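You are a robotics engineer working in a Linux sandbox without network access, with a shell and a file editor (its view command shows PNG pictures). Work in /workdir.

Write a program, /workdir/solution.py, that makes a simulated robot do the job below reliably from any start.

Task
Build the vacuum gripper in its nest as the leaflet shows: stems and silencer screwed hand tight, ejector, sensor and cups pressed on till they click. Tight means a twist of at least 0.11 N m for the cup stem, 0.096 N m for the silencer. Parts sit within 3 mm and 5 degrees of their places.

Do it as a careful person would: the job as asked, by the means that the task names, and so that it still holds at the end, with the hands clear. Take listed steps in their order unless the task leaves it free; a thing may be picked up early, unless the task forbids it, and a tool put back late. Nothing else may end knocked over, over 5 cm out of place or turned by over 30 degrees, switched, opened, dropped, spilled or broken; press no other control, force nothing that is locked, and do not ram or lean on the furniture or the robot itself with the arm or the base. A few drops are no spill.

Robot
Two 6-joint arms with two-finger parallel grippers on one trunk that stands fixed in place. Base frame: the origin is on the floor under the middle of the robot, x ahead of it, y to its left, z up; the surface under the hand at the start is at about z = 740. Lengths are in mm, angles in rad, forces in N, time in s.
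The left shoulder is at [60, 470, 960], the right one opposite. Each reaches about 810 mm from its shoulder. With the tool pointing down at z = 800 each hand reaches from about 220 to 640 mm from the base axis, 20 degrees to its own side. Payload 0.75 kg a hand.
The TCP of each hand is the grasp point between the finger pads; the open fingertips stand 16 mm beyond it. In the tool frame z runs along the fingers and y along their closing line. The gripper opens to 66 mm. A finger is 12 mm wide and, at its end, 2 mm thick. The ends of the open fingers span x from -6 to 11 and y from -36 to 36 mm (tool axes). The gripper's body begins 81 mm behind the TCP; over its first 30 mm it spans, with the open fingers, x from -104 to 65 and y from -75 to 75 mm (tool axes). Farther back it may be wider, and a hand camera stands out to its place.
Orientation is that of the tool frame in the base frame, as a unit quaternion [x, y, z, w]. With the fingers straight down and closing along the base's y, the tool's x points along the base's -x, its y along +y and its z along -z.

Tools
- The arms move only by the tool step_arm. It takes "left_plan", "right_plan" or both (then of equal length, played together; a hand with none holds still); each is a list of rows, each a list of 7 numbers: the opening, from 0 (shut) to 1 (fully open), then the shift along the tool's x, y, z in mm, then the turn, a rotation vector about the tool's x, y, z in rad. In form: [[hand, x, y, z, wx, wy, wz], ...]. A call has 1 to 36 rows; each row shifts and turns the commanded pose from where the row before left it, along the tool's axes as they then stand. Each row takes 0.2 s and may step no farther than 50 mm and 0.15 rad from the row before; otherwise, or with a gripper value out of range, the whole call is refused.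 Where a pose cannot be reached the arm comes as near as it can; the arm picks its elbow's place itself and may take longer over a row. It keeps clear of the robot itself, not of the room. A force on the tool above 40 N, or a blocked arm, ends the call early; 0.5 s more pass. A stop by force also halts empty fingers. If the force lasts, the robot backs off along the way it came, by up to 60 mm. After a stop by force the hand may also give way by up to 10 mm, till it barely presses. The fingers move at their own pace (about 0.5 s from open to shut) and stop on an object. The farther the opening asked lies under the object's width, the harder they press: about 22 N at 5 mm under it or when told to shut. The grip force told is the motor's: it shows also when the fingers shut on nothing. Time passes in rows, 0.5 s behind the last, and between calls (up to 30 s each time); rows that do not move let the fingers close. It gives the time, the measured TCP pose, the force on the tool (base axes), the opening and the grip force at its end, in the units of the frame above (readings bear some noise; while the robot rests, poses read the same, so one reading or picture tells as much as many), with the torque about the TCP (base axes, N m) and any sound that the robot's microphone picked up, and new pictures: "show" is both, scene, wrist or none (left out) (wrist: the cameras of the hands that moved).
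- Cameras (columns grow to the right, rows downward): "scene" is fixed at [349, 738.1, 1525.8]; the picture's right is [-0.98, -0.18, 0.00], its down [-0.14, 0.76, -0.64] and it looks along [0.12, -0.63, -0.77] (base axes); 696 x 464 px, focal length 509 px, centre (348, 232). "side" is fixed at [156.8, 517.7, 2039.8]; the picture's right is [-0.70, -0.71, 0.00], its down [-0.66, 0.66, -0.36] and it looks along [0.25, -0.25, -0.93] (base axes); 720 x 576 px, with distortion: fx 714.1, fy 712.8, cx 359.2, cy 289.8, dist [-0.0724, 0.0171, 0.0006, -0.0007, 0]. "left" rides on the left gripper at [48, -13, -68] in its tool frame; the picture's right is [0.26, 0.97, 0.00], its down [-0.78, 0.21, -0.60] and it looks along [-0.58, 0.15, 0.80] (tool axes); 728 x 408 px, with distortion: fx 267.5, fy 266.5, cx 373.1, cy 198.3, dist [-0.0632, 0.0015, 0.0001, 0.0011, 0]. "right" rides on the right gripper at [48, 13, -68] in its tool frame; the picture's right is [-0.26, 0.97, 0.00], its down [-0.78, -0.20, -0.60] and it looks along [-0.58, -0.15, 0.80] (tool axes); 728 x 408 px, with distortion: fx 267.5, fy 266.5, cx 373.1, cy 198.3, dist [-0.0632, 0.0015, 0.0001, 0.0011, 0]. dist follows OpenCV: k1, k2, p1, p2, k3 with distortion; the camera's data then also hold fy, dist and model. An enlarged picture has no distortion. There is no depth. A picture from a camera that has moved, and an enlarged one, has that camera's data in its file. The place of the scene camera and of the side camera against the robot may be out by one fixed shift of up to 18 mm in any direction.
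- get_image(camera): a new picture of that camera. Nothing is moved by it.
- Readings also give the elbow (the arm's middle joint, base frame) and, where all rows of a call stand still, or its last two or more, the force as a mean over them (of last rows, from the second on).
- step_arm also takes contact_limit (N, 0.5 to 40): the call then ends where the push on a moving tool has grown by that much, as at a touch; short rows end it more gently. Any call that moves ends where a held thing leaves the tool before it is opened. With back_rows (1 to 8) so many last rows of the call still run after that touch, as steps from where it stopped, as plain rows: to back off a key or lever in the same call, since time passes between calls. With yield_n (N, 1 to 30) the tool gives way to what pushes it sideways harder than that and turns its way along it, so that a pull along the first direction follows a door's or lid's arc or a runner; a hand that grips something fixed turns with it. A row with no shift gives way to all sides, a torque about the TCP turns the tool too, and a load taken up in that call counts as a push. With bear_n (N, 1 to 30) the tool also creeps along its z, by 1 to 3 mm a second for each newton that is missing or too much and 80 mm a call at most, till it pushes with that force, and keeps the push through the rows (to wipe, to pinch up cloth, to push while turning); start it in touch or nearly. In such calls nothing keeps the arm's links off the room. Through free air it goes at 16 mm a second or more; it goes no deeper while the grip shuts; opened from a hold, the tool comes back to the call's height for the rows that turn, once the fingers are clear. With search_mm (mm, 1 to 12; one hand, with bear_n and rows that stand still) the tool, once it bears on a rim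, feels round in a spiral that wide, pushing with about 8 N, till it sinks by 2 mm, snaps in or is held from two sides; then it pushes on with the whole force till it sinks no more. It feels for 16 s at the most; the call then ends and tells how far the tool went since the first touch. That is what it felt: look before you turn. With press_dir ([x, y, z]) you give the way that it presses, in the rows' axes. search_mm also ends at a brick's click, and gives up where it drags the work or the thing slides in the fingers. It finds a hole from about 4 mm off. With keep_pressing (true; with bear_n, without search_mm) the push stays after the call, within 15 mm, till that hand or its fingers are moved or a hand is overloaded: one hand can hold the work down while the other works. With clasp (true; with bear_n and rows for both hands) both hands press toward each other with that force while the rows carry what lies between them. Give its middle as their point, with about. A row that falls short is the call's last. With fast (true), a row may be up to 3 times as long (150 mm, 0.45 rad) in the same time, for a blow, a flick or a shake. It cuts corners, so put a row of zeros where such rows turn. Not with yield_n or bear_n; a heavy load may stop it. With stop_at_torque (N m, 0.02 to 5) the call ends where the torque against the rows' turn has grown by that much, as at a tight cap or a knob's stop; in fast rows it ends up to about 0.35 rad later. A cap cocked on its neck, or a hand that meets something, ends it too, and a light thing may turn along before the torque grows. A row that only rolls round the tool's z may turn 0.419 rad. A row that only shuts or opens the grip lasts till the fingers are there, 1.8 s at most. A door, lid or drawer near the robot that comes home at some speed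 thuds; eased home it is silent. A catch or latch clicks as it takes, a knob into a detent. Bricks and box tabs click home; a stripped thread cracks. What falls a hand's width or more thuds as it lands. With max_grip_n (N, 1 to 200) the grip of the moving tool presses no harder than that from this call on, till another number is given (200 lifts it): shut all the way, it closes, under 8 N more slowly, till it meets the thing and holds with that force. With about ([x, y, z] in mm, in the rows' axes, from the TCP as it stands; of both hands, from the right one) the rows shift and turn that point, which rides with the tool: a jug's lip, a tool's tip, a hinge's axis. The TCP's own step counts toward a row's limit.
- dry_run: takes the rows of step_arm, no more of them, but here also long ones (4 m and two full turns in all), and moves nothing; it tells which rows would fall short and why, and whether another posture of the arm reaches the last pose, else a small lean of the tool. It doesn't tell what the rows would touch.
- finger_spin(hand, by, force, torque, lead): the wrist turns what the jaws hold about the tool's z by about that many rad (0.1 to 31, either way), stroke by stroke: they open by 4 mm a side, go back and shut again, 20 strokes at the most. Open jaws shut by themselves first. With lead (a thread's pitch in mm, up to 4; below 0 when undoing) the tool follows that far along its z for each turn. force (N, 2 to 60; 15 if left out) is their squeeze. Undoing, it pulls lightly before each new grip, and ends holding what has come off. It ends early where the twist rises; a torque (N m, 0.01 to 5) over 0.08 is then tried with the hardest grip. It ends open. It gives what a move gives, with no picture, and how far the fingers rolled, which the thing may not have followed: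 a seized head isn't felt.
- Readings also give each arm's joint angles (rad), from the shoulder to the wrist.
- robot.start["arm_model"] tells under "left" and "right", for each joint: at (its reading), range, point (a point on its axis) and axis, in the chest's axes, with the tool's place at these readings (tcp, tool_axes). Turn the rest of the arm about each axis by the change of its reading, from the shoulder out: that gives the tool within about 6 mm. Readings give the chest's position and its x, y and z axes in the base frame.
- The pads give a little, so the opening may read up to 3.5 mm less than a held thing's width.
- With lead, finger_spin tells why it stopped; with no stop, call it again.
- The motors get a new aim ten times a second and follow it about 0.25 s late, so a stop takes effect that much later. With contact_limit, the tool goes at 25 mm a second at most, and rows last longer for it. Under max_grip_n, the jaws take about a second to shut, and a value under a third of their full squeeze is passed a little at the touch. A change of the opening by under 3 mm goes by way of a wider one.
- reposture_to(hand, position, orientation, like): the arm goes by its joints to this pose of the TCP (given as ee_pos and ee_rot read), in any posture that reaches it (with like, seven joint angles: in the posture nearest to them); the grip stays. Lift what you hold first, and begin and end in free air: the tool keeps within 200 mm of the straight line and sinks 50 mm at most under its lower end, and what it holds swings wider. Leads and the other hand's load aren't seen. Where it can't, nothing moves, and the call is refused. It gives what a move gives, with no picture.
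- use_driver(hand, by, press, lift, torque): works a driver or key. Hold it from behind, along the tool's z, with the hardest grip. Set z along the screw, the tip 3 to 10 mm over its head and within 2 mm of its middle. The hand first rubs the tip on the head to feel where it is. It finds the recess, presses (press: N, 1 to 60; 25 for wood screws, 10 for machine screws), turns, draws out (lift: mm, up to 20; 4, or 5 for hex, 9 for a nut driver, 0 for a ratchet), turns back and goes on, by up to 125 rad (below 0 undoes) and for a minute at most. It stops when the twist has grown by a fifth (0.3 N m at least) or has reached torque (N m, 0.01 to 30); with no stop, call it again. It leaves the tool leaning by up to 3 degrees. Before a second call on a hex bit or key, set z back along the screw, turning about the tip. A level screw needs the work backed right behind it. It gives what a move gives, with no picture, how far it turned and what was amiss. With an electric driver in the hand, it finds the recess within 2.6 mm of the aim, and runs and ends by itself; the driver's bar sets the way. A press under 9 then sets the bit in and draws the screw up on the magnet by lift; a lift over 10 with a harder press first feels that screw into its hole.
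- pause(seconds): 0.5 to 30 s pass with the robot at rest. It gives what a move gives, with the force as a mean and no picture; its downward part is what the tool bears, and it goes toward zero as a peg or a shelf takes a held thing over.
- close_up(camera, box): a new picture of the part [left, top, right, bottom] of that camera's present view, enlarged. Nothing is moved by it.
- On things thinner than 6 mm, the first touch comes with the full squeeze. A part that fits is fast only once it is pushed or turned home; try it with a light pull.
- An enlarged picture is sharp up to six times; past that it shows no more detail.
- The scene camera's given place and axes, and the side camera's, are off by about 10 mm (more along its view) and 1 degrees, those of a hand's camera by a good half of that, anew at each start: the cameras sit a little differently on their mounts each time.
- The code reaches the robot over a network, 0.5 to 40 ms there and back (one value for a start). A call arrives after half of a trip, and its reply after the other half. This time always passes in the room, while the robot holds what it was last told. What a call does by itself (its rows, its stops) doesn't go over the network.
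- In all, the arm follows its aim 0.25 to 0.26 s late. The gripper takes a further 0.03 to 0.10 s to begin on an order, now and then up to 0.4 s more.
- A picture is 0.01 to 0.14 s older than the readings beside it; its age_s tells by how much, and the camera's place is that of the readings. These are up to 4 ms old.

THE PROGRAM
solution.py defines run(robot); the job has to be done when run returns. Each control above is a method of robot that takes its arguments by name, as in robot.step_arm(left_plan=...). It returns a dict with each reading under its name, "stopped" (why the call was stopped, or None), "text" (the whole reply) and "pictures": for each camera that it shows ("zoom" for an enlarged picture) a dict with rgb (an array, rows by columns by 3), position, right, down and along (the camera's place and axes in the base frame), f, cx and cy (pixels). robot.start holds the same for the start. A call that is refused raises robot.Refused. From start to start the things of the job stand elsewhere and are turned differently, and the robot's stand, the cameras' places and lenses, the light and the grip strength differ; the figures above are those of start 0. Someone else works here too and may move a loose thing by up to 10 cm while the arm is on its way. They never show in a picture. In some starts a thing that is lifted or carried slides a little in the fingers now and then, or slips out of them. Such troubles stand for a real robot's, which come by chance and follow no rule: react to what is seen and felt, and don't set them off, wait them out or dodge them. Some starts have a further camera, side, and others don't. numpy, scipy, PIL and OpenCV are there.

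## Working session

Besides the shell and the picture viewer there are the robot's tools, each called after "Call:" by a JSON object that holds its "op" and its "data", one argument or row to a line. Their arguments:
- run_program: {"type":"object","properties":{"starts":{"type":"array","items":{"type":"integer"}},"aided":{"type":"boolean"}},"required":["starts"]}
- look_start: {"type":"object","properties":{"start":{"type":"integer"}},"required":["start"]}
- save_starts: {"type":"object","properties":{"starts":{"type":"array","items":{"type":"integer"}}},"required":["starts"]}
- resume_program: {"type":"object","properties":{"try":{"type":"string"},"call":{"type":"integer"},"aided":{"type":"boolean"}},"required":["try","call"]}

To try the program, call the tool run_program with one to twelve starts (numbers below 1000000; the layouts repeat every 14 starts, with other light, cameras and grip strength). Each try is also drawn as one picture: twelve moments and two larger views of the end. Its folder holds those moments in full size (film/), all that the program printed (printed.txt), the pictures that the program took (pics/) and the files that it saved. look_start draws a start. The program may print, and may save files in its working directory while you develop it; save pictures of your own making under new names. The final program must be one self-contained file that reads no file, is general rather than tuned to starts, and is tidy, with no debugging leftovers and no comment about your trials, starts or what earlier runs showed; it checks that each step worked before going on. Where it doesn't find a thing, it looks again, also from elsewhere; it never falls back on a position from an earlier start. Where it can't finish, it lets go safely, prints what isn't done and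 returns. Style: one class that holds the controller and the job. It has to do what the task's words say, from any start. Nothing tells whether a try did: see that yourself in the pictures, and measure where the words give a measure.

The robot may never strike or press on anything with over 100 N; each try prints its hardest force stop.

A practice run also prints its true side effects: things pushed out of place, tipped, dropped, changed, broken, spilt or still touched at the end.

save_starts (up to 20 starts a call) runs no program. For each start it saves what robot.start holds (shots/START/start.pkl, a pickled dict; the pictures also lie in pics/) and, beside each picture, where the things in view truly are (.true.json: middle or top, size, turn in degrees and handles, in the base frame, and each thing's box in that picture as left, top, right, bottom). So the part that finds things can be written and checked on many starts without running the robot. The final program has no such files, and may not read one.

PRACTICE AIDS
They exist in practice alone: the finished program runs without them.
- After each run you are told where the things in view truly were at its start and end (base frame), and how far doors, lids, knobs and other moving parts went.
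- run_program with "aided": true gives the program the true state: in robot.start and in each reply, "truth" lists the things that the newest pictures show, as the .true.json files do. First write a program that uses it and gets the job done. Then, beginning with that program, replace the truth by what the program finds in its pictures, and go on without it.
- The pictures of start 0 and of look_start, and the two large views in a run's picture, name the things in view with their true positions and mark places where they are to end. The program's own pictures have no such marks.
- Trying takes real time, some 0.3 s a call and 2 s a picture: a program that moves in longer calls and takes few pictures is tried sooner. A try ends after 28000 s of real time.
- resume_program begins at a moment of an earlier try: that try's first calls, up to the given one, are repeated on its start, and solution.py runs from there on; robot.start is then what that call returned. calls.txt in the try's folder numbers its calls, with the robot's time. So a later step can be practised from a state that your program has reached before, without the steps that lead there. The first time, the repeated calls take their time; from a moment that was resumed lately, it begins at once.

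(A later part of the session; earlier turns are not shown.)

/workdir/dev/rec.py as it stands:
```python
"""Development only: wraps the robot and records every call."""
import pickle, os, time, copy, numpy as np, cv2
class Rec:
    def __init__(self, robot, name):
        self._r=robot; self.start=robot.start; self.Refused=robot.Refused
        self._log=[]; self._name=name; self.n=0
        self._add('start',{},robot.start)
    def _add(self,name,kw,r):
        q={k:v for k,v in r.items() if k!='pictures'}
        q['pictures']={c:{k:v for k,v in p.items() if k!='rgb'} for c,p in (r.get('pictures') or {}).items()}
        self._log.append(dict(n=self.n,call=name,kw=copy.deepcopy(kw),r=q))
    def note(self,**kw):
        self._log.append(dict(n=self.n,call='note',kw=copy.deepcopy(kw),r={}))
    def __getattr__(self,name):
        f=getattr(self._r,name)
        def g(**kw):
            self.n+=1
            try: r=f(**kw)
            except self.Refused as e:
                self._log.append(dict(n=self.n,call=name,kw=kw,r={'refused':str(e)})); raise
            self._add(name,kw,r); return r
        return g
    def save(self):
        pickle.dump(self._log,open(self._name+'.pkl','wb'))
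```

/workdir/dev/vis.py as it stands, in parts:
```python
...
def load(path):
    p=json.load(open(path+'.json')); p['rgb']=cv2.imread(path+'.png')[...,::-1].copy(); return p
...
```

```bash
cd /workdir; sed -n 1,420p dev/part2.py
```

```text
# ---------------------------------------------------------------- finding parts and planning the hand's place

COASTING = np.array([.03, 1, 1, 1, 1, 1])  # steps beyond which a joint swings on and friction does not hold it back
CLEAR_Z = 895.  # the fingertips travel at this height or above
SIGHT = np.array([-np.sin(22 * DEG), 0, np.cos(22 * DEG)])  # the camera's line just past the fingertips
AREAS = dict(red=(300, 4000), green=(40, 400), warm=(150, 1600), blue=(2500, 40000))
LEANS = np.arange(0, 46, 5) * DEG
TURNS = np.arange(-100, 101, 4) * DEG
FRAME_POSTS = [(x, y, 22) for x in (-49, -16, 16, 49) for y in (-78, 78)] + [(0, y, 29) for y in (-43, 0, 43)]


def lookout(arm, point, distance, turn=0., lean=0.):
    """A pose whose camera has a point in view. Where that is too far, the hand leans more and stays farther back."""
    for _ in range(30):
        R = facing(bearing(arm, point) + turn, lean)
        T = pose(R, point - R @ (arm.drawn_mount[:3, 3] + distance * SIGHT))
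        if easy(arm, T):
            return T
        lean, distance, turn = min(lean + 3 * DEG, 40 * DEG), distance + 6, turn * .96
    raise RuntimeError('the hand cannot look there')


def patches(view, eye, colour, z):
    """Patches of a colour, of a part's size and not printed on paper, as they would lie at the height z."""
    mask = cv2.morphologyEx((colour_map(view, colour) > .5).astype(np.uint8), cv2.MORPH_CLOSE, np.ones((3, 3)))
    count, labels, stats, centres = cv2.connectedComponentsWithStats(mask)
    found = []
    for k in range(1, count):
        ray, across, down = rays(view, centres[k] + [[0, 0], [1, 0], [0, 1]]) @ eye[:3, :3].T
        far = (z - eye[2, 3]) / min(ray[2], -1e-3)
        area = stats[k, 4] * far ** 2 * np.linalg.norm(np.cross(across - ray, down - ray))
        if ray[2] < -.3 and AREAS[colour][0] < area < AREAS[colour][1]:
            own = labels == k
            around = cv2.dilate(own.astype(np.uint8), np.ones((13, 13))) > mask
            fringe = colour == 'warm' and colour_map(view, 'red')[around].mean() > .12
            if colour_map(view, 'white')[around].mean() < .25 and not fringe:
                found.append(Record(at=eye[:3, 3] + far * ray, ray=ray, area=area, colour=colour,
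                                    yellow=colour_map(view, 'yellow')[own].mean() > .3))
    return found


def find_frame(view, eye, blockers):
    """The frame's pose in the camera's axes, with nothing known but that it lies level at its usual height."""
    fits = []
    for patch in sorted(patches(view, eye, 'blue', FRAME_Z - 5), key=lambda patch: -patch.area)[:2]:
        for yaw in np.arange(-60, 91, 30) * DEG:
            guess = centred(view, FRAME, inv(eye) @ pose(rot(UP * yaw), (*patch.at[:2], FRAME_Z)), 'blue', 70)
            fits.append(fit_pose(view, FRAME, guess, sigmas(20, (4, 4, 15)), blockers, 2., 'blue', 25))
    return max(fits, key=lambda fit: fit.count * fit.share ** 2, default=None)


def over_frame(frame, point, margin):
    return (abs(apply(inv(frame), point)[:2]) < np.array([64, 93]) + margin).all()


def opening_for(kind):
    return 2 * kind.radius + 15


def room(arm, kind, base, lean, posts):
    """For each of TURNS, how far the open hand keeps from other things and from the leaflet's side of the table
    when it holds a part there; negative where the arm does not get there easily."""
    hand, back = hand_points(arm, opening_for(kind)), max(arm.frame[0, 3] + 70, base[0] + 50)
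    out = np.full(len(TURNS), -1.)
    for k, turn in enumerate(TURNS):
        T = gripping(kind, base, bearing(arm, base) + turn, lean)
        if easy(arm, T) and easy(arm, raised(T, 5)):
            P = apply(T, hand)
            out[k] = min(clearance(P, posts), (back + .5 * (P[:, 2] - TABLE_Z) - P[:, 0]).min())
    return out


def grasp(arm, kind, base, lean, posts):
    """The best yaw to take a part with at that lean, or None."""
    free = room(arm, kind, base, lean, posts)
    free = minimum_filter1d(free, 3, mode='constant')
    if free.max() > 4:
        return bearing(arm, base) + TURNS[np.argmax(np.where(free > 4, np.minimum(free, 12) - 2 * abs(TURNS), -99))]
    return None


def stances(arm, kind, base, posts):
    """The ways to fit a part at base, best first: a lean, the yaws that the hand can swing between,
    and the yaw from which its camera sees the hole."""
    ways = []
    for lean in LEANS[LEANS >= kind.lean]:
        free = np.flatnonzero(room(arm, kind, base, lean, posts) > 3)
        for run in np.split(free, np.flatnonzero(np.diff(free) > 1) + 1):
            if len(run) > 4:
                yaws = bearing(arm, base) + TURNS[run]
                eyes = [apply(gripping(kind, base, yaw, lean), arm.mount[:3, 3]) for yaw in yaws]
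                sight = [min(clearance(spaced(eye, base + UP * (kind.mouth - kind.seat), 3), posts), 14) for eye in eyes]
                best = np.argmax(sight - 4 * abs(yaws - yaws.mean()) - 20 * (np.minimum(run - run[0], run[-1] - run) < 2))
                sector = min(np.ptp(yaws), TURN if kind.tight else 60 * DEG)
                ways.append(Record(lean=lean, low=yaws[0], high=yaws[-1], yaw=yaws[best], worth=sector - 2.5 * lean))
    return sorted(ways, key=lambda way: -way.worth)


def bareness(view, eye, blockers, spot):
    """How far the table round a spot is seen to be bare."""
    taken = np.max([colour_map(view, name) for name in ('dark', 'blue', 'red', 'warm')], axis=0)
    for radius in range(5, 61, 5):
        P = apply(inv(eye), spot + radius * circle(radius, 4)[0])
        if not in_sight(view, P, blockers).all() or sample(taken, project(view, P)).max() > .7:
            return radius - 5
    return 60


def standing(arm, base, yaw):
    """The tool's pose at that yaw with the held part upright at base."""
    T = pose(t=base) @ inv(arm.held.T)
    return swung(T, base, UP * (yaw - yaw_of(T)))


def line(arm, start, goal, mm):
    """Joint readings along a straight way of the tool."""
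    turn, shift = rotvec(goal[:3, :3] @ start[:3, :3].T), goal[:3, 3] - start[:3, 3]
    n = int(max(np.linalg.norm(shift) / mm, np.linalg.norm(turn) / .08)) + 1
    return [solve(arm, pose(rot(turn * s) @ start[:3, :3], start[:3, 3] + shift * s)) for s in np.arange(1, n + 1) / n]


def route(arm, goal):
    """Joint readings along a way that goes up, over and down."""
    def lifted(T):
        return raised(T, max(0, CLEAR_Z - apply(T, PAD)[2]))

    start = tool(arm, arm.aim)
    up, over = lifted(start), lifted(goal)
    a, b = solve(arm, up), solve(arm, over)
    n = int(max(np.linalg.norm(up[:3, 3] - over[:3, 3]) / 42, np.linalg.norm(untwist(inv(up) @ over)[3:]) / .125,
                abs(a - b).max() / .2)) + 1
    across = [solve(arm, lifted(tool(arm, q))) for q in np.linspace(a, b, n + 1)[1:]]
    return line(arm, start, up, 30) + across + line(arm, over, goal, 25)


def pushing(arm, q, point, force):
    """The joints' torques that push a point of the tool down."""
    return -force * jacobian(arm, q + arm.offsets, point)[2] / 1000


# ---------------------------------------------------------------- the controller and the job

class Assembler:
    PARKS = dict(left=(330, 380, 960), right=(330, -260, 960))
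    SEARCH = dict(left=[(570, 390), (420, 390), (420, 210), (570, 540), (420, 540), (290, 380), (570, 150), (400, 20)],
                  right=[(500, -110), (400, 0), (570, -260), (420, -260), (290, -60), (600, -20)])

    def __init__(self, robot):
        self.robot = robot
        self.left, self.right = arm_of('left', robot.start), arm_of('right', robot.start)
        self.heard = ''
        self.slots = []
        self.hints = dict.fromkeys(('silencer', 'ejector', 'sensor'), self.SEARCH['left'][0])
        self.hints.update(stem=self.SEARCH['left'][1], cup=self.SEARCH['right'][0])

    # ------------------------------------------------------------ moving

    def call(self, control, **arguments):
        try:
            reply = getattr(self.robot, control)(**arguments)
        except self.robot.Refused as refusal:
            raise RuntimeError(f'{control} was refused: {refusal}') from None
        if 'left_ee_pos' in reply:
            take_readings(self.left, reply)
            take_readings(self.right, reply)
        self.heard += str(reply.get('heard', ''))
        return reply

    def jump(self, arm, q):
        """Go by the joints through free air, which also makes the arm's command known exactly."""
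        T = read(arm, q - slack(arm, q)[0])
        reply = self.call('reposture_to', hand=arm.name, position=T[:3, 3].tolist(),
                          orientation=Rotation.from_matrix(T[:3, :3]).as_quat().tolist(), like=np.insert(q, 2, 0).tolist())
        arm.command, arm.aim, arm.sense, arm.astray = T, arm.q, np.zeros(6), False
        self.check(arm, reply)

    @staticmethod
    def check(arm, reply):
        if reply['stopped']:
            arm.command, arm.aim, arm.sense = read(arm, arm.q - slack(arm, arm.q)[0]), arm.q, np.zeros(6)
            arm.astray = True
            raise RuntimeError(f'the {arm.name} arm stopped: {reply["stopped"]}')

    def play(self, arm, steps, free=True, fast=False):
        """Go through steps of (joint readings, opening or None, joint torques to add). Each command leads its joint
        by what weight and friction hold it back. A move that is free of contact also teaches how much that is."""
        rows, stride = [], 2.5 if fast else 1
        for q, opening, torque in steps:
            arm.opening = arm.opening if opening is None else opening
            arm.sense = np.clip(arm.sense + (q - arm.aim) / .0015, -1, 1) * (abs(q - arm.aim) < COASTING)
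            arm.aim = q
            middle, half = slack(arm, q)
            goal = read(arm, q - middle + arm.sense * half + torque / STIFFNESS)
            way = untwist(inv(arm.command) @ goal)
            for left in range(int(max(np.linalg.norm(way[:3]) / 49.5, np.linalg.norm(way[3:]) / .149) / stride) + 1, 0, -1):
                row = untwist(inv(arm.command) @ goal) / left
                row = np.r_[row[:3].round(1), row[3:].round(4)]
                rows.append([float(arm.opening / 66), *row.tolist()])
                arm.command = arm.command @ twist(row)
        for k in range(0, len(rows), 36):
            self.check(arm, self.call('step_arm', fast=fast, **{arm.name + '_plan': rows[k:k + 36]}))
        if free:
            arm.trim = arm.trim + .2 * np.clip(arm.q - arm.aim, -.008, .008) * (abs(arm.sense) == 1)

    def travel(self, arm, goal, opening=None):
        if apply(tool(arm), PAD)[2] > CLEAR_Z - 75:
            self.jump(arm, arm.q)
        self.play(arm, [(q, opening, 0) for q in route(arm, goal)])

    def move(self, arm, goal, opening=None, mm=12.):
        self.play(arm, [(q, opening, 0) for q in line(arm, tool(arm, arm.aim), goal, mm)])

    def creep(self, arm, goal, rows=1, opening=None, torque=0):
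        """Go a little way from where the arm is to these joint readings; joints with no way to go are left slack."""
        arm.aim, arm.sense = arm.q, arm.sense.clip(-.6, .6) * (0, 1, 0, 0, 0, 0)
        self.play(arm, [(q, opening, torque) for q in np.linspace(arm.q, goal, rows + 1)[1:]], free=False)

    def grip(self, arm, openings):
        self.play(arm, [(arm.aim, opening, 0) for opening in openings], free=False)

    def guide(self, arm, point, goal, within):
        """Bring a point of the tool down to a goal nearby: the wrist sets it on its way, then the shoulder lowers it."""
        lag = np.zeros(6)
        for _ in range(14):
            way = inch(arm, point, goal) - arm.q
            mm = way * np.linalg.norm(jacobian(arm, arm.q + arm.offsets, point)[:3], axis=0)
            if flat(mm[3:]) > within:
                way[1] *= max(0, 1 - 2.5 / (abs(mm[1]) + 1e-6))
                way[3:] *= abs(mm[3:]) > within / 2
            elif abs(mm[1]) > within + .5:
                way[3:] = 0
            else:
                break
            q = arm.q + way
            self.creep(arm, q, int(abs(way[1]) / .004) + 1, torque=lag * STIFFNESS * (way != 0))
            lag = np.clip(lag + .5 * (q - arm.q) * (way != 0), -.006, .006)

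    def press(self, arm, point, most, travel):
        """Push a point of the tool down, the harder the less it goes, till it has gone that far or something clicks.
        Tells whether it clicked."""
        start, force = apply(tool(arm), point), 0
        for _ in range(16):
            now = apply(tool(arm), point)
            if 'snap' in self.heard or start[2] - now[2] > travel or force > most:
                break
            q = inch(arm, point, now - 1.8 * UP)
            self.creep(arm, q, 2, torque=pushing(arm, q, point, force))
            force += most / 4.5 * np.clip(1 - (now - apply(tool(arm), point))[2] / 2.5, 0, 1)
        return 'snap' in self.heard

    def rise(self, arm, mm):
        start = tool(arm)
        arm.aim, arm.sense = arm.q, np.zeros(6)
        way = line(arm, start, raised(start, mm / 3), 4) + line(arm, raised(start, mm / 3), raised(start, mm), 14)
        self.play(arm, [(q, None, 0) for q in way])

    def park(self, arm):
        point = np.array(self.PARKS[arm.name], float)
        goal = pose(facing(bearing(arm, point), 0), point)
        if arm.astray:
            self.jump(arm, solve(arm, goal))
        elif np.linalg.norm(tool(arm)[:3, 3] - point) > 30:
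            self.travel(arm, goal, None if arm.held else 66)

    def visit(self, arm, goal):
        """Take a picture from a pose, with the other arm out of the way."""
        self.park(self.right if arm is self.left else self.left)
        self.travel(arm, goal, None if arm.held else 66)
        return self.look(arm)

    # ------------------------------------------------------------ seeing

    def look(self, arm):
        return view_of(self.call('get_image', camera=arm.name)['pictures'][arm.name])

    def zoom(self, arm, points):
        """An enlarged picture that holds these points (camera axes)."""
        u = project(arm.lens, points)
        box = np.clip(np.r_[u.min(0) - 3, u.max(0) + 3], 0, np.tile(arm.lens.size, 2))
        if (box[2:] - box[:2]).min() < 10:
            raise RuntimeError('the place is out of the picture')
        return view_of(self.call('close_up', camera=arm.name, box=[int(x) for x in box])['pictures']['zoom'])

    def zoom_on(self, arm, kind, T, margin, below=0):
        r = kind.radius + margin
        return self.zoom(arm, apply(T, corners_of((-r, r), (-r, r), (-5 - below, kind.height + 3))))

    def fitted(self, but):
        """The filled slots, other than those on the axis of one."""
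        return [slot for slot in self.slots if slot.filled and (but is None or flat(slot.at - but.at) > 1)]

    def hulls(self, frame, but=None):
        """The parts on the frame, as solids."""
        return [planes for slot in self.fitted(but) for planes in placed(slot.kind.hull, frame @ pose(t=slot.at))]

    def posts(self, arm, but=None):
        """The parts on the frame, as upright cylinders."""
        return [(*apply(arm.frame, slot.at)[:2], radius, FRAME_Z + slot.at[2] + top)
                for slot in self.fitted(but) for radius, top in slot.kind.posts]

    def see_fingers(self, arm, view):
        fit = fit_pose(view, fingers(arm.width), inv(arm.mount), sigmas(6, .7), (), .7, 'dark', 14)
        if fit.share < .75:
            return None
        close = self.zoom(arm, apply(fit.T, [(x, y, z) for x, z in ((9, 17), (-11, -7)) for y in (-41, 41)]))
        fine = fit_pose(close, fingers(arm.width), fit.T, sigmas(6, .7), (), .5, 'dark', 1)
        return fine if fine.share > .75 else fit

    def see_frame(self, arm, view, reach=6., doubt=sigmas(4, 1.5)):
        guess = inv(camera(arm)) @ arm.frame
        blockers = own_blockers(arm) + self.hulls(guess)
        if arm.held:
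            blockers += placed(arm.held.kind.hull, inv(arm.mount) @ arm.held.T)
        return fit_pose(view, FRAME, guess, doubt, blockers, 2., 'blue', reach)

    def see_held(self, arm, view, reach):
        """Measure anew how the part sits in the fingers."""
        kind = arm.held.kind
        for doubt in (sigmas(2, (4, 4, 15)), sigmas(5, (10, 10, 15))):
            guesses = [arm.held.T] if doubt[0] < 3 else [swung(arm.held.T, kind.pad, (0, a * DEG, 0)) for a in range(-24, 25, 8)]
            fit = max((fit_part(view, kind, inv(arm.mount) @ T, doubt, own_blockers(arm), reach) for T in guesses),
                      key=lambda fit: fit.merit)
            if fit.score > .55:
                arm.held.T = arm.mount @ fit.T
                return
        raise RuntimeError(f'the {kind.name} is not seen in the fingers')

    def see_seat(self, arm, slot, close, frame, doubt, blockers):
        """The frame's pose (camera axes) made exact round a slot, from an enlarged picture."""
        shapes = FRAME + [moved(shape, other.at) for other in self.slots for shape in other.kind.shapes
                          if other.filled and flat(other.at - slot.at) < 1 and other.at[2] < slot.at[2]]
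        blockers = blockers + own_blockers(arm) + self.hulls(frame, slot)
        fit = fit_pose(close, [moved(shape, -slot.at) for shape in shapes], frame @ pose(t=slot.at), sigmas(doubt, .4), blockers)
        if fit.score < .3:
            raise RuntimeError('the frame is not seen')
        return fit.T @ pose(t=-slot.at)

    def frame_in_view(self, arm):
        """The frame's pose in the camera's axes; as calibrated, where too little of it shows."""
        view = self.look(arm)
        for reach, doubt in ((6, sigmas(4, 1.5)), (15, sigmas(10, 4))):
            fit = self.see_frame(arm, view, reach, doubt)
            if fit.share > .6 and fit.count > 30:
                return fit.T
        return inv(camera(arm)) @ arm.frame

    def see_mouth(self, arm, slot, frame=None):
        """Measure the held part and its place in one picture. Gives the frame's pose as the arm reckons it here."""
        frame, doubt = (self.frame_in_view(arm), 2) if frame is None else (inv(camera(arm)) @ frame, .6)
        part = inv(arm.mount) @ arm.held.T
        close = self.zoom_on(arm, slot.kind, part, 12, max(apply(inv(frame), part[:3, 3])[2], 0))
        self.see_held(arm, close, 8)
        return camera(arm) @ self.see_seat(arm, slot, close, frame, doubt, placed(slot.kind.shapes, inv(arm.mount) @ arm.held.T))

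    def height_of(self, arm, slot):
        """How far the part in a slot stands above its seat, or None if none is there. Notes where the seat is."""
        kind, slot.filled = slot.kind, True
        frame = self.frame_in_view(arm)
        close = self.zoom_on(arm, kind, frame @ pose(t=slot.at + 4 * UP), 12, slot.at[2] + 4)
        frame = self.see_seat(arm, slot, close, frame, 2, placed(kind.hull, frame @ pose(t=slot.at)))
        blockers = own_blockers(arm) + self.hulls(frame, slot)
        fit = max((fit_pose(close, kind.shapes, frame @ pose(rot(UP * spin), slot.at + UP * z), sigmas((.5, .5, 2), (2, 2, 15)), blockers)
                   for z in np.arange(0, kind.mouth - kind.seat + kind.spigot, 2.5) for spin in kind.spins), key=lambda fit: fit.merit)
        slot.filled, slot.seat = fit.score > .5, apply(camera(arm) @ frame, slot.at)
        return (inv(frame) @ fit.T)[2, 3] - slot.at[2] if slot.filled else None

    def calibrate(self, arm, near):
        """Look at the fingers and at the frame from several sides, and fit the arm's errors to that."""
        hand, sights, views = None, [], []
        for dx, dy in ((0, 0), (-100, 0), (0, -150), (0, 150), (-100, -150), (-100, 150)):
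            view = self.visit(arm, lookout(arm, np.array([near[0] + dx, near[1] + dy, FRAME_Z]), 300))
            hand = hand or self.see_fingers(arm, view)
            arm.mount = inv(hand.T) if hand else arm.mount
            fit = find_frame(view, camera(arm), own_blockers(arm))
            if fit and fit.share > .7 and fit.count > 150:
                break
        else:
            raise RuntimeError('the frame is not found')
        arm.frame = camera(arm) @ fit.T
        for distance, turn, lean in ((200, 45, 10), (220, -45, 25), (230, 0, 35), (260, 20, 0), (260, -20, 15), (0, 0, 0)):
            if fit.share > .7:
                sights.append((arm.q, fit))
                views.append((view, fit.T, own_blockers(arm)))
                adjust(arm, hand, sights)
            if hand and len(sights) >= 4 or not distance:
                break
            view = self.visit(arm, lookout(arm, arm.frame[:3, 3], distance, turn * DEG, lean * DEG))
            hand = hand or self.see_fingers(arm, view)
            fit = self.see_frame(arm, view, 12, sigmas(10, 3))
        if not hand or len(sights) < 3:
            raise RuntimeError(f'the {arm.name} arm cannot be calibrated')
        return views

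    def survey(self):
        """Calibrate both arms, tell the frame's ends apart by their holes, and list the slots in the leaflet's order."""
        self.park(self.right)
        self.park(self.left)
        views = self.calibrate(self.left, (540, 150))
        senses = [pose(), pose(rot(UP * np.pi))]
        counts = [sum(fit_pose(view, FRAME, T @ sense, sigmas(1, .3), blockers, 1., 'blue', 0).count for view, T, blockers in views)
                  for sense in senses]
        self.left.frame = self.left.frame @ senses[np.argmax(counts)]
        self.calibrate(self.right, self.left.frame[:2, 3])
        if self.right.frame[:3, 0] @ self.left.frame[:3, 0] < 0:
            self.right.frame = self.right.frame @ senses[1]
        corners = sorted(CORNERS, key=lambda xy: -flat(apply(self.left.frame, (*xy, 0)) - self.left.points[1]))
        places = [(SILENCER, (0, 0)), (EJECTOR, (0, 43)), (SENSOR, (0, -43))]
        places += [(kind, xy) for kind in (STEM, CUP) for xy in corners]
        self.slots = [Record(kind=kind, at=np.array([*xy, kind.seat], float), filled=False, done=False, seat=None, way=None)
                      for kind, xy in places]

    # ------------------------------------------------------------ fetching

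    def find(self, arm, kind, point):
        """Look for a loose part of that kind round a point. Gives where it stands and what is around it, or None."""
        view = self.visit(arm, lookout(arm, np.array([*point[:2], HOLDER_Z]), 290))
        eye = camera(arm)
        loose = [patch for colour in ('red', 'green', 'warm') for patch in patches(view, eye, colour, HOLDER_Z + 20)
                 if not over_frame(arm.frame, patch.at, 5) and not self.on_frame(arm, eye, patch)]
```

```bash
cd /workdir; sed -n 420,680p dev/part2.py; cat dev/harness.py; cat dev/build.sh dev/short.sh
```

```text
                 if not over_frame(arm.frame, patch.at, 5) and not self.on_frame(arm, eye, patch)]
        likely = [patch for patch in loose if patch.colour == kind.colour and patch.yellow == (kind is EJECTOR)]
        for patch in sorted(likely, key=lambda patch: flat(patch.at[:2] - point[:2]))[:6]:
            base = self.identify(arm, kind, patch)
            if base is not None:
                posts = [(*other.at[:2], 20 if other.colour == 'red' else 13, HOLDER_Z + 33) for other in loose if other is not patch]
                posts += [(*apply(arm.frame, (x, y, 0))[:2], r, FRAME_Z) for x, y, r in FRAME_POSTS]
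                return Record(kind=kind, base=base, posts=posts + self.posts(arm))
        return None

    def on_frame(self, arm, eye, patch):
        """Whether a patch is one of the parts already fitted."""
        return any(crossed(planes, eye[:3, 3], patch.at[None], 6, 2)[0] for planes in self.hulls(arm.frame))

    def identify(self, arm, kind, patch):
        """Where the part of a patch stands, in a holder or on the table, if it is of that kind."""
        def guess(kind, z):
            top = z + (27 if kind is SENSOR else .6 * kind.height)
            return inv(camera(arm)) @ pose(t=patch.at + patch.ray * (top - patch.at[2]) / patch.ray[2] + UP * (z - top))

        rivals = [(other, HOLDER_Z + 1) for other in (STEM, SILENCER) if kind in (STEM, SILENCER)] or [(kind, HOLDER_Z + 1)]
        rivals += [(CUP, TABLE_Z)] * (kind is CUP)
        close = self.zoom_on(arm, kind, guess(kind, HOLDER_Z), 12)
        fits = [fit_part(close, other, guess(other, z), sigmas((6, 6, 3), (1.5, 1.5, 15)), own_blockers(arm), 10) for other, z in rivals]
        best = np.argmax([fit.merit for fit in fits])
        return apply(camera(arm), fits[best].T[:3, 3]) if rivals[best][0] is kind and fits[best].score > .5 else None

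    def take(self, arm, part, lean, yaw):
        kind, base = part.kind, part.base
        self.travel(arm, raised(gripping(kind, base, yaw, lean), 45), 56)
        guess = inv(camera(arm)) @ pose(t=base)
        fit = fit_part(self.zoom_on(arm, kind, guess, 14), kind, guess, sigmas((8, 8, 3), (1, 1, 15)), own_blockers(arm), 12)
        if fit.score < .5:
            raise RuntimeError(f'the {kind.name} is no longer there')
        seen = camera(arm) @ fit.T
        goal = gripping(kind, seen[:3, 3], yaw, lean)
        self.move(arm, raised(goal, 32), opening_for(kind))
        self.guide(arm, kind.pad, apply(raised(goal, 32), kind.pad), 2.5)
        self.move(arm, raised(goal, 4), mm=8)
        self.guide(arm, kind.pad, apply(goal, kind.pad), .8)
        held = Record(kind=kind, T=inv(tool(arm)) @ seen, origin=seen[:3, 3], yaw=yaw)
        self.grip(arm, [0, 0, 0])
        if not 1.3 * kind.radius < arm.width < 2 * kind.radius + 2:
            raise RuntimeError(f'the fingers missed the {kind.name}')
        arm.held = held
        self.rise(arm, 55)
        self.see_held(arm, self.zoom_on(arm, kind, inv(arm.mount) @ held.T, 10), 6)

    def let_go(self, arm, kind):
        self.creep(arm, arm.q, 2)
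        arm.held = None
        self.grip(arm, np.linspace(arm.width, opening_for(kind), 4)[[1, 2, 3, 3]])
        self.rise(arm, 42)

    def set_down(self, arm, base, yaw):
        kind, foot = arm.held.kind, arm.held.T[:3, 3]
        self.travel(arm, standing(arm, base + UP * (kind.spigot + 15), yaw))
        self.see_held(arm, self.zoom_on(arm, kind, inv(arm.mount) @ arm.held.T, 10), 8)
        self.move(arm, standing(arm, base + UP * (kind.spigot + 10), yaw))
        self.guide(arm, foot, base + UP * (kind.spigot + 3), 1)
        self.press(arm, foot, 1.5, kind.spigot + 7)
        self.let_go(arm, kind)

    def bring(self, arm, part, lean):
        """Stand a cup on a bare spot where the left hand can take it at that lean. Gives the spot, or None."""
        leans = (own for own in LEANS if grasp(arm, CUP, part.base, own, part.posts) is not None)
        first = next(leans, None)
        if first is None:
            return None
        middle = np.array([380., 0., TABLE_Z])
        view = self.visit(arm, lookout(arm, middle + (40, 0, 0), 380))
        spots = [middle + (x, y, 0) for x in range(-80, 61, 20) for y in range(-100, 121, 20)]
        bare = [bareness(view, camera(arm), own_blockers(arm), spot) for spot in spots]
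        order = sorted(range(len(spots)), key=lambda k: flat(spots[k] - middle) - 5 * bare[k])
        for own in (first, *leans):
            for spot in [spots[k] for k in order if bare[k] >= 35][:15]:
                yaw = grasp(arm, CUP, spot, own, part.posts)
                if yaw is not None and grasp(self.left, CUP, spot, lean, part.posts) is not None:
                    self.take(arm, part, own, grasp(arm, CUP, part.base, own, part.posts))
                    self.set_down(arm, spot, yaw)
                    return spot
        return None

    def fetch(self, slot):
        """Get a part for a slot into the left hand."""
        kind, left = slot.kind, self.left
        ways = stances(left, kind, apply(left.frame, slot.at), self.posts(left, slot))[:1 if kind is CUP else 6]
        if not ways:
            raise RuntimeError('the place is out of reach')
        hint = np.array(self.hints[kind.name][:2])
        looks = [(arm, np.array(point, float)) for arm in (left, self.right) for point in self.SEARCH[arm.name]]
        looks.sort(key=lambda look: flat(look[1] - hint))
        looks.insert(0, (looks[0][0], hint))
        for _ in range(len(looks) + 2):
            arm, point = looks.pop(0)
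            looks.append((arm, point))
            part = self.find(arm, kind, point)
            if part is None:
                continue
            if part.base[2] > TABLE_Z + 9:
                self.hints[kind.name] = part.base
            base = part.base if arm is left else apply(left.frame @ inv(arm.frame), part.base) + (10, -15, 0)
            for way in ways:
                yaw = grasp(left, kind, base, way.lean, part.posts)
                if yaw is not None and arm is left:
                    slot.way = way
                    return self.take(left, part, way.lean, yaw)
                if yaw is not None:
                    looks.insert(0, (left, base))
                    break
            else:
                spot = self.bring(arm, part, ways[0].lean) if kind is CUP else None
                looks.insert(0, (self.right if arm is left else left, part.base) if spot is None else (left, spot))
        raise RuntimeError(f'no {kind.name} is found within reach')

    # ------------------------------------------------------------ fitting

    def engage(self, arm, slot):
        """Put the held part's spigot into its hole, or the held cup over its barb."""
        kind, way = slot.kind, slot.way
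        mouth = np.array([*slot.at[:2], kind.mouth])

        def tip():
            return apply(arm.held.T, -UP * kind.spigot)

        def hover(frame, gap):
            return standing(arm, apply(frame, mouth) + UP * (kind.spigot + gap), way.yaw)

        self.park(self.right)
        self.travel(arm, hover(arm.frame, 18))
        frame = self.see_mouth(arm, slot)
        for offset in ((0, 0), (0, 0), (.8, 0), (-.8, 0), (0, .8), (0, -.8)):
            aside = rot(UP * way.yaw) @ (*offset, 0)
            self.move(arm, hover(frame, 7), mm=4)
            self.guide(arm, tip(), apply(frame, mouth) + aside + 4 * UP, 1)
            frame = self.see_mouth(arm, slot, frame)
            self.guide(arm, tip(), apply(frame, mouth) + aside + .3 * UP, .4)
            self.press(arm, tip(), 3, 3)
            frame = self.see_mouth(arm, slot, frame)
            miss = apply(inv(frame) @ tool(arm), tip()) - mouth
            if miss[2] < -1.8 and flat(miss) < 2:
                slot.filled, slot.seat = True, apply(frame, slot.at)
                return
            self.rise(arm, 9)
            frame = self.see_mouth(arm, slot)
        raise RuntimeError(f'the {kind.name} does not go in')

    def screw(self, arm, slot, seat):
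        """Turn the part clockwise in strokes, till the twist has twice been above what is asked. Tells whether it has."""
        kind, way, fast = slot.kind, slot.way, bool(slot.way.lean < 8 * DEG)

        def swing(start, end, opening, force):
            yaws = np.linspace(start, end, int(abs(end - start) / (.28 if fast else .14)) + 2)[1:]
            base = seat + UP * np.clip(4 - slot.turned / TURN, 1, 4)
            qs = [solve(arm, standing(arm, base, yaw) if arm.held else gripping(kind, base, yaw, way.lean)) for yaw in yaws]
            return [(q, opening, pushing(arm, q, kind.pad, force)) for q in qs]

        start, twists, limit = way.yaw if arm.held else way.high, [], slot.turned + 6 * TURN
        while slot.turned < limit:
            steps = [(arm.aim, 0, 0)] * 3
            pieces = int((start - way.low) / (60 * DEG)) + 1 if slot.turned + start - way.low > 3.3 * TURN else 1
            yaws = np.linspace(start, way.low, pieces + 1)
            for a, b in zip(yaws, yaws[1:]):
                self.play(arm, steps + swing(a, b, 0, 1), False, fast)
                steps, slot.turned = [], slot.turned + a - b
                if arm.width < kind.radius:
                    raise RuntimeError(f'the {kind.name} is not in the fingers')
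                twists.append(arm.twist if slot.turned > 3.3 * TURN else 0)
                if (np.array(twists[-4:]) > kind.tight + .045).sum() >= 2:
                    return True
            arm.held, start = None, way.high
            self.play(arm, [(arm.aim, opening_for(kind), 0)] * 2 + swing(way.low, way.high, None, 0), True, fast)
        return False

    def push_on(self, arm, top, way, most, travel, opening):
        """Press on a place with the ends of the fingers."""
        ends, R = np.array([3., 0., 16.]), facing(way.yaw, way.lean)
        self.travel(arm, pose(R, top + UP * 15 - R @ ends), opening)
        self.guide(arm, ends, top + UP, .6)
        clicked = self.press(arm, ends, most, travel)
        self.creep(arm, arm.q, 2)
        self.rise(arm, 30)
        return clicked

    def inspect(self, arm, slot):
        """Go where the slot is in view, and measure its part's height."""
        self.park(self.right)
        self.travel(arm, raised(gripping(slot.kind, apply(arm.frame, slot.at), slot.way.yaw, slot.way.lean), 45), 56)
        return self.height_of(arm, slot)

    def fit(self, slot):
        """One go at a slot, from whatever state it is in."""
        arm, kind = self.left, slot.kind
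        height = self.inspect(arm, slot) if slot.filled else None
        if height is None:
            if not arm.held:
                self.fetch(slot)
            self.heard, slot.fast, slot.turned = '', False, 0
            self.engage(arm, slot)
            if kind.tight:
                slot.fast = self.screw(arm, slot, slot.seat)
            else:
                slot.fast = self.press(arm, arm.held.T[:3, 3], kind.force, kind.mouth - kind.seat + kind.spigot + 2)
            self.let_go(arm, kind)
        elif kind.tight:
            goal = gripping(kind, slot.seat + 3 * UP, slot.way.high, slot.way.lean)
            self.move(arm, raised(goal, 32), opening_for(kind))
            self.move(arm, goal, mm=8)
            slot.fast = self.screw(arm, slot, slot.seat)
            self.let_go(arm, kind)
        else:
            top = slot.seat + UP * (kind.height + height - 4 * (kind is CUP))
            slot.fast = self.push_on(arm, top, slot.way, kind.force + 6, height + 6, 8) or slot.fast
        height = self.inspect(arm, slot)
        if height is None or height > 1.2 or not slot.fast:
            raise RuntimeError(f'the {kind.name} is not home yet')
        slot.done = True

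    def recover(self):
        """Get both hands into free air. A part that is in its hole stays there."""
        for arm in (self.left, self.right):
            if arm.held and (arm.width < arm.held.kind.radius or any(slot.filled and not slot.done for slot in self.slots)):
                arm.held = None
            if apply(tool(arm), PAD)[2] < CLEAR_Z - 40:
                self.creep(arm, arm.q, 3, None if arm.held else min(max(arm.width + 14, 30), 66))
                self.rise(arm, CLEAR_Z - apply(tool(arm), PAD)[2])
            if arm.astray:
                self.jump(arm, arm.q)

    def persist(self, work, *arguments):
        """Try a piece of work some times over. Tells whether it was done."""
        for _ in range(5):
            try:
                self.recover()
                work(*arguments)
                return True
            except RuntimeError as trouble:
                print('Trouble:', trouble)
        return False

    def finish(self):
        for arm in (self.left, self.right):
            if arm.held:
                self.set_down(arm, arm.held.origin, arm.held.yaw)
            self.park(arm)

    def run(self):
        if self.slots or self.persist(self.survey):
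            for slot in self.slots:
                if not slot.done and not self.persist(self.fit, slot):
                    break
        self.persist(self.finish)
        missing = [slot.kind.name for slot in self.slots if not slot.done] if self.slots else ['all parts']
        print('Not fitted: ' + ', '.join(missing) if missing else 'The vacuum gripper is built.')


def run(robot):
    Assembler(robot).run()
"""development: logging, overlays and checkpoints round the final program"""
import sys,pickle,time,traceback,io,os; sys.path.insert(0,'/workdir/dev')
import final
from dbg import *
from rec import Rec
KINDS=dict(silencer=SILENCER,ejector=EJECTOR,sensor=SENSOR,stem=STEM,cup=CUP)
TRUE=dict(silencer='silencer',ejector='ejector',sensor='sensor',stem='cup stem',cup='suction')
class P(pickle.Pickler):
    def persistent_id(s,o): return next((k for k,v in KINDS.items() if v is o),None)
class U(pickle.Unpickler):
    def persistent_load(s,k): return KINDS[k]
def f1(x): return '['+' '.join('%.1f'%v for v in np.ravel(x))+']'
class Dev(Assembler):
    until=None
    def __init__(s,robot,state=None):
        s.rb=Rec(robot,'log'); s.t0=time.time(); s.truth=[]; s.time=0; s.out=open('dev.txt','w'); s.out2=open('moves.txt','w'); s.fits=[]; s.depth=0
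        if state:
            s.__dict__.update(U(open(state,'rb')).load()); s.robot=s.rb
        else: super().__init__(s.rb)
        raw=final.fit_pose
        def logged(view,shapes,guess,doubt,blockers=(),step=.7,colour=None,reach=0.):
            f=raw(view,shapes,guess,doubt,blockers,step,colour,reach); f.args=(view,shapes,guess,doubt,blockers); s.pending.append(f); return f
        s.pending=[]; final.fit_pose=logged
    def say(s,*a): print('#%d t%.0f'%(s.rb.n,s.time),*a,file=s.out,flush=True)
    def call(s,c,**kw):
        r=super().call(c,**kw)
        if r.get('truth'): s.truth=r['truth']
        s.time=r.get('time',s.time)
        if r.get('heard') or r.get('stopped'): s.say('   !!',c,r.get('heard'),r.get('stopped'))
        extra=[l for l in r['text'].split('\n') if 'short' in l or 'reach' in l]
        if extra: s.say('   ??',extra)
        return r
    def true(s,name,near=None):
        L=[t for t in s.truth if name in t['name'] and 'holder' not in t['name']]
        if near is not None: L.sort(key=lambda t:np.linalg.norm(np.array(t['centre'][:2])-near[:2]))
        return L and '%s y%d t%d z%s'%([int(x) for x in L[0]['centre']],L[0]['yaw'],L[0]['tilt'],[int(x) for x in L[0]['foot_top_z']])
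    def overlay(s,name,key=lambda f:f.merit):
        F,s.pending=s.pending,[]
        if not F: return ''
        groups={}
        for f in F: groups.setdefault((id(f.args[0]),next((k for k,v in KINDS.items() if v.shapes is f.args[1]),'frame')),[]).append(f)
        ims={}; txt=[]
        for (v,k),G in groups.items():
            f=max(G,key=key) if k!='frame' else max(G,key=lambda f:f.count*f.share**2); view=f.args[0]
            ims[v]=draw(view,f.args[1],f.T,ims.get(v),blockers=f.args[4],col=(0,255,255) if k!='frame' else (255,0,255))
            txt.append('%s:%.2f/%.2f/%d'%(k[:4],f.score if f.merit else f.share,f.merit,f.count))
            s.fits.append(dict(n=s.rb.n,name=name,kind=k,cx=view.centre[0],guess=f.args[2],doubt=f.args[3],blockers=f.args[4],T=f.T,score=f.score,merit=f.merit))
        for j,im in enumerate(ims.values()): cv2.imwrite('o%04d_%s%s.jpg'%(s.rb.n,name,j or ''),im)
        return ' '.join(txt)
    def checkpoint(s,name):
        P(open('cp%d.pkl'%s.rb.n,'wb')).dump({k:s.__dict__[k] for k in s.__dict__ if k not in('rb','robot','t0','out','out2','pending','fits','depth')}); s.say('CHECKPOINT',name,'real %.0f'%(time.time()-s.t0)); s.rb.save()
    def jump(s,arm,q):
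        old=arm.command; q0=arm.q; t=s.time; super().jump(arm,q)
        if old is not None: print('#%d'%s.rb.n,'jump',arm.name,'%.1fs'%(s.time-t),'lag',f1((q0-solve(arm,old)-arm.offsets)*1e3),'moved',f1((arm.q-q0)*1e3),'trim',f1(arm.trim*1e3),file=s.out2,flush=True)
    def play(s,arm,steps,free=True,fast=False):
        q0=arm.q; super().play(arm,steps,free,fast); print('#%d'%s.rb.n,sys._getframe(1).f_code.co_name[:6],sys._getframe(2).f_code.co_name[:6],len(steps),'want',f1((steps[-1][0]-q0)*1e3),'miss',f1((arm.q-steps[-1][0])*1e3),'tcp',f1(tool(arm)[:3,3]-tool(arm,steps[-1][0])[:3,3]),file=s.out2,flush=True)
    def see_fingers(s,arm,view):
        f=super().see_fingers(arm,view); s.say(' fingers',s.overlay('fingers'),f and f1(d6(inv(f.T)@inv(arm.drawn_mount)))); return f
    def calibrate(s,arm,near):
        s.say('senses',[f.count for f in s.pending]); s.pending=[]
        V=super().calibrate(arm,near); s.say('calibrated',arm.name,s.overlay('calib'),f1(arm.offsets/DEG),f1(d6(arm.frame)),s.true('frame')); return V
    def identify(s,arm,kind,patch):
        b=super().identify(arm,kind,patch); s.say(' identify',arm.name,kind.name,f1(patch.at),s.overlay('id'),b is not None and f1(b),s.true(TRUE[kind.name],patch.at)); return b
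    def take(s,arm,part,lean,yaw):
        s.say(' take',arm.name,'lean %.0f turn %.0f'%(lean/DEG,(yaw-bearing(arm,part.base))/DEG))
        try: super().take(arm,part,lean,yaw)
        finally: s.say(' taken w',arm.width,s.overlay('take'),arm.held and f1(d6(gripping(part.kind,np.zeros(3),yaw,lean)@arm.held.T)),arm.held and f1(arm.held.origin-part.base),s.true(TRUE[part.kind.name],part.base))
    def set_down(s,arm,base,yaw):
        super().set_down(arm,base,yaw); s.say(' set down',f1(base),s.overlay('set'))
    def see_mouth(s,arm,slot,frame=None):
        H=arm.held.T
        try: F=super().see_mouth(arm,slot,frame)
        finally: txt=s.overlay('mouth')
        X=inv(F)@tool(arm)@arm.held.T; k=slot.kind
        s.say('  mouth',txt,'tip',f1(apply(X,-UP*k.spigot)-[*slot.at[:2],k.mouth]),'tilt',f1(X[:2,2]/DEG),'dH',f1(apply(arm.held.T,-UP*k.spigot)-apply(H,-UP*k.spigot)),'dF',f1(apply(F,slot.at)-apply(arm.frame if frame is None else frame,slot.at)),'ft %.1f'%(tilt_of(F)/DEG),s.true(TRUE[k.name],apply(F,slot.at))); return F
    def guide(s,arm,point,goal,within):
        n=s.rb.n; m0=apply(tool(arm),point)-goal; super().guide(arm,point,goal,within)
        if within<.9: s.say('  guide',f1(m0),'->',f1(apply(tool(arm),point)-goal),'in',s.rb.n-n)
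    def screw(s,arm,slot,seat):
        n=s.rb.n
        try: ok=super().screw(arm,slot,seat); return ok
        finally: s.say('  screw %.2f turns'%(slot.turned/TURN),' '.join('%d'%round(e['r']['left_torque'][2]*100) for e in s.rb._log if e['n']>n and 'left_torque' in e['r'] and e['r']['left_gripper_width']<2*slot.kind.radius+2))
    def press(s,arm,point,most,travel):
        n=s.rb.n; z=apply(tool(arm),point); ok=super().press(arm,point,most,travel); s.say('  press',most,ok,s.rb.n-n,f1(apply(tool(arm),point)-z),s.rb._log[-1]['r'].get('left_ft_force')); return ok
    def height_of(s,arm,slot):
        try: h=super().height_of(arm,slot)
        finally: txt=s.overlay('height')
        s.say('  height',h if h is None else '%.2f'%h,txt,s.true(TRUE[slot.kind.name],slot.seat),'frame',s.true('frame')); return h
    def engage(s,arm,slot):
        b=bearing(arm,apply(arm.frame,slot.at)); w=slot.way; s.checkpoint('held'); s.say(' engage lean %.0f'%(w.lean/DEG),f1((np.array([w.low,w.yaw,w.high])-b)/DEG)); super().engage(arm,slot)
    def fit(s,slot):
        if s.until is not None and [x is slot for x in s.slots].index(True)>=s.until: raise KeyboardInterrupt
        s.checkpoint('%s %s'%(slot.kind.name,slot.at[:2]))
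        try: super().fit(slot)
        except RuntimeError as e: s.say('TROUBLE',e); raise
def go(robot,state=None,cls=Dev):
    d=cls(robot,state)
    try: d.run()
    except KeyboardInterrupt: pass
    except Exception: traceback.print_exc(); d.say(traceback.format_exc())
    finally:
        d.rb.save(); pickle.dump(d.fits,open('fits.pkl','wb')); print('calls',d.rb.n,'sim %.0f real %.0f'%(d.time,time.time()-d.t0))
#!/bin/bash
cd /workdir; cat dev/part1.py dev/part2.py > dev/final.py; python3 -c "import sys; sys.path.insert(0,'dev'); import final"
#!/bin/bash
# compact view of a run's dev.txt
sed -E 's/ dH \[[^]]*\]//; s/ frame \[.*\] y(-?[0-9]+) t([0-9]+) z.*/ F y\1 t\2/; s/ z\[[^]]*\]//; s/(fram|sile|ejec|sens|stem|cup):([0-9.]+)\/[0-9.]+\/([0-9]+)/\1:\2/g' "$@"
```

View /workdir/start0/pics/000_scene.png

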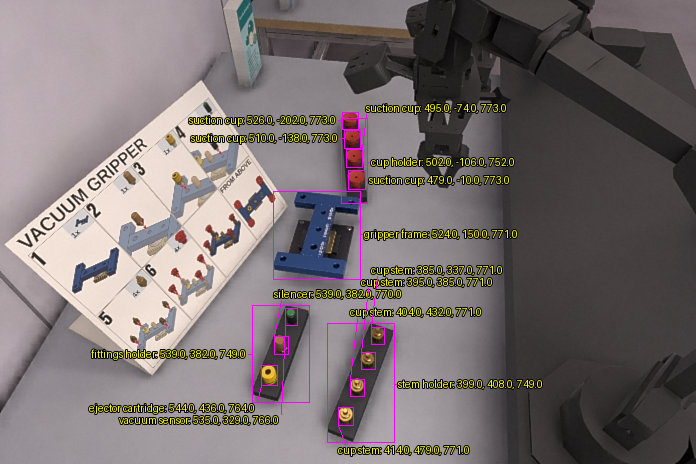

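```bash
cd /workdir; ls shots/0 shots/0/pics; cat shots/0/pics/*scene*.true.json | python3 -c "
import json,sys
for t in json.load(sys.stdin): print(t)" | cut -c1-300 | head -30; ls runs/030_start1 | head -30; ls runs/030_start1/pics | wc -l; cat dev/dbg.py dev/rec.py dev/mont.py; cat /tmp/d.py
```

```text
shots/0:
pics
start.pkl

shots/0/pics:
000_left.json
000_left.png
000_left.true.json
000_right.json
000_right.png
000_right.true.json
000_scene.json
000_scene.png
000_scene.true.json
000_side.json
000_side.png
000_side.true.json
time_s
things
calls.txt
cp1037.pkl
cp105.pkl
cp1118.pkl
cp131.pkl
cp160.pkl
cp173.pkl
cp268.pkl
cp284.pkl
cp34.pkl
cp357.pkl
cp372.pkl
cp418.pkl
cp431.pkl
cp478.pkl
cp488.pkl
cp499.pkl
cp51.pkl
cp510.pkl
cp528.pkl
cp541.pkl
cp599.pkl
cp660.pkl
cp692.pkl
cp735.pkl
cp757.pkl
cp802.pkl
cp826.pkl
cp873.pkl
cp957.pkl
560
"""development: overlays and old logs with the new library"""
import pickle,glob,json,sys,time; sys.path.insert(0,'/workdir/dev')
from final import *
from mont import mont
np.set_printoptions(precision=2,suppress=True,linewidth=220)
def d6(T): x=untwist(T); return np.r_[x[:3],x[3:]/DEG]
def draw(v,shapes,T,im=None,col=(0,255,255),k=1,blockers=()):
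    if im is None: im=cv2.resize(v.rgb.astype(np.uint8)[...,::-1],None,fx=k,fy=k,interpolation=cv2.INTER_CUBIC)
    P=apply(T,outline(shapes,inv(T)[:3,3],1.)[0])
    for u in project(v,P[in_sight(v,P,blockers)]): cv2.circle(im,tuple(np.round((u+.5)*k-.5).astype(int)),0,col,-1)
    return im
def pics(run):
    L=pickle.load(open(f'/workdir/runs/{run}/log.pkl','rb')); F=[(f,json.load(open(f))) for f in sorted(glob.glob(f'/workdir/runs/{run}/pics/*.json'),key=lambda f:int(f.split('/')[-1].split('_')[0])) if 'true' not in f]
    j=0
    for e in L:
        e['views']={}
        for c,p in (e['r'].get('pictures') or {}).items():
            for k in range(j,len(F)):
                f,d=F[k]
                if f.endswith(c+'.json') and np.allclose(d['position'],p['position'],atol=.11) and abs(d['cx']-p['cx'])<.1:
                    q=dict(p); q['rgb']=cv2.imread(f[:-4]+'png')[...,::-1]; e['views'][c]=view_of(q); e['file']=f; j=k+(e['call']!='start'); break
    return L
def old_arm(path,name='left'):
    o=pickle.load(open(path,'rb')); a=arm_of(name,pickle.load(open('/workdir/shots/0/start.pkl','rb'))); b=o[name]
    for k in('home','points','axes','rest','offsets','mount','frame'): setattr(a,k,getattr(b,k))
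    return a,o
"""Development only: wraps the robot and records every call."""
import pickle, os, time, copy, numpy as np, cv2
class Rec:
    def __init__(self, robot, name):
        self._r=robot; self.start=robot.start; self.Refused=robot.Refused
        self._log=[]; self._name=name; self.n=0
        self._add('start',{},robot.start)
    def _add(self,name,kw,r):
        q={k:v for k,v in r.items() if k!='pictures'}
        q['pictures']={c:{k:v for k,v in p.items() if k!='rgb'} for c,p in (r.get('pictures') or {}).items()}
        self._log.append(dict(n=self.n,call=name,kw=copy.deepcopy(kw),r=q))
    def note(self,**kw):
        self._log.append(dict(n=self.n,call='note',kw=copy.deepcopy(kw),r={}))
    def __getattr__(self,name):
        f=getattr(self._r,name)
        def g(**kw):
            self.n+=1
            try: r=f(**kw)
            except self.Refused as e:
                self._log.append(dict(n=self.n,call=name,kw=kw,r={'refused':str(e)})); raise
            self._add(name,kw,r); return r
        return g
    def save(self):
        pickle.dump(self._log,open(self._name+'.pkl','wb'))
import sys,cv2,numpy as np,os
def mont(I,out,cols=2,w=None,labels=None):
    I=[cv2.imread(x) if isinstance(x,str) else x for x in I]
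    w=w or max(i.shape[1] for i in I)
    I=[cv2.resize(i,(w,int(i.shape[0]*w/i.shape[1])),interpolation=cv2.INTER_AREA) for i in I]
    if labels:
        for i,l in zip(I,labels): cv2.putText(i,l,(4,14),0,0.45,(0,255,255),1,cv2.LINE_AA)
    rows=[]
    for k in range(0,len(I),cols):
        L=I[k:k+cols]; h=max(i.shape[0] for i in L); r=np.zeros((h,w*cols,3),np.uint8)
        for j,i in enumerate(L): r[:i.shape[0],j*w:(j+1)*w]=i
        rows.append(r)
    cv2.imwrite(out,np.vstack(rows))
if __name__=='__main__':
    cols=int(sys.argv[1]); w=int(sys.argv[2]); f=sys.argv[3:]
    mont(f,'/workdir/view/m.png',cols,w,[os.path.basename(x)[:-4] for x in f])
import sys; sys.path.insert(0,'/workdir/dev')
from dbg import *
for i in (0,1,4,7,11):
    s=pickle.load(open(f'/workdir/shots/{i}/start.pkl','rb')); T={}
    for c in('scene','side','left','right'):
        for t in json.load(open(f'/workdir/shots/{i}/pics/000_{c}.true.json'))['things']: T[t['name'],tuple(t['centre'])]=t
    T=list(T.values()); c=[t for t in T if 'frame' in t['name']][0]['centre']
    class R: start=s
    A=Assembler(R); a=A.left; a.frame=A.right.frame=pose(t=(*c[:2],794))
    corners = sorted(CORNERS, key=lambda xy: -flat(apply(a.frame, (*xy, 0)) - a.points[1]))
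    places = [(SILENCER, (0, 0)), (EJECTOR, (0, 43)), (SENSOR, (0, -43))]+[(kind, xy) for kind in (STEM, CUP) for xy in corners]
    A.slots=[Record(kind=k,at=np.array([*xy,k.seat],float),filled=False) for k,xy in places]
    small=[t for t in T if t['size'][0]<40]; print('layout',i,c)
    for sl in A.slots:
        t0=time.time(); W=stances(a,sl.kind,apply(a.frame,sl.at),A.posts(a,sl)); dt=time.time()-t0; b=bearing(a,apply(a.frame,sl.at)); sl.filled=True
        w=W[0]; G=[]
        for t in small:
            if {'stem':'stem','cup':'suction'}.get(sl.kind.name,sl.kind.name) in t['name']:
                base=np.array([*t['centre'][:2],759.]); posts=[(*o['centre'][:2],20 if 'suction' in o['name'] else 13,791) for o in small if o is not t]+[(*apply(a.frame,(x,y,0))[:2],r,794) for x,y,r in FRAME_POSTS]+A.posts(a)
                y=grasp(a,sl.kind,base,w.lean,posts); G.append(None if y is None else round((y-bearing(a,base))/DEG))
        if sl.kind is CUP: y=grasp(a,CUP,np.array([380,0,740.]),w.lean,posts); G.append(('spot',y and round((y-bearing(a,[380,0]))/DEG)))
        print('  ',sl.kind.name,sl.at[:2],' '.join('%d[%d %d %d]'%(round(w.lean/DEG),round((w.low-b)/DEG),round((w.yaw-b)/DEG),round((w.high-b)/DEG)) for w in W[:3]),G,'%.1fs'%dt)
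```

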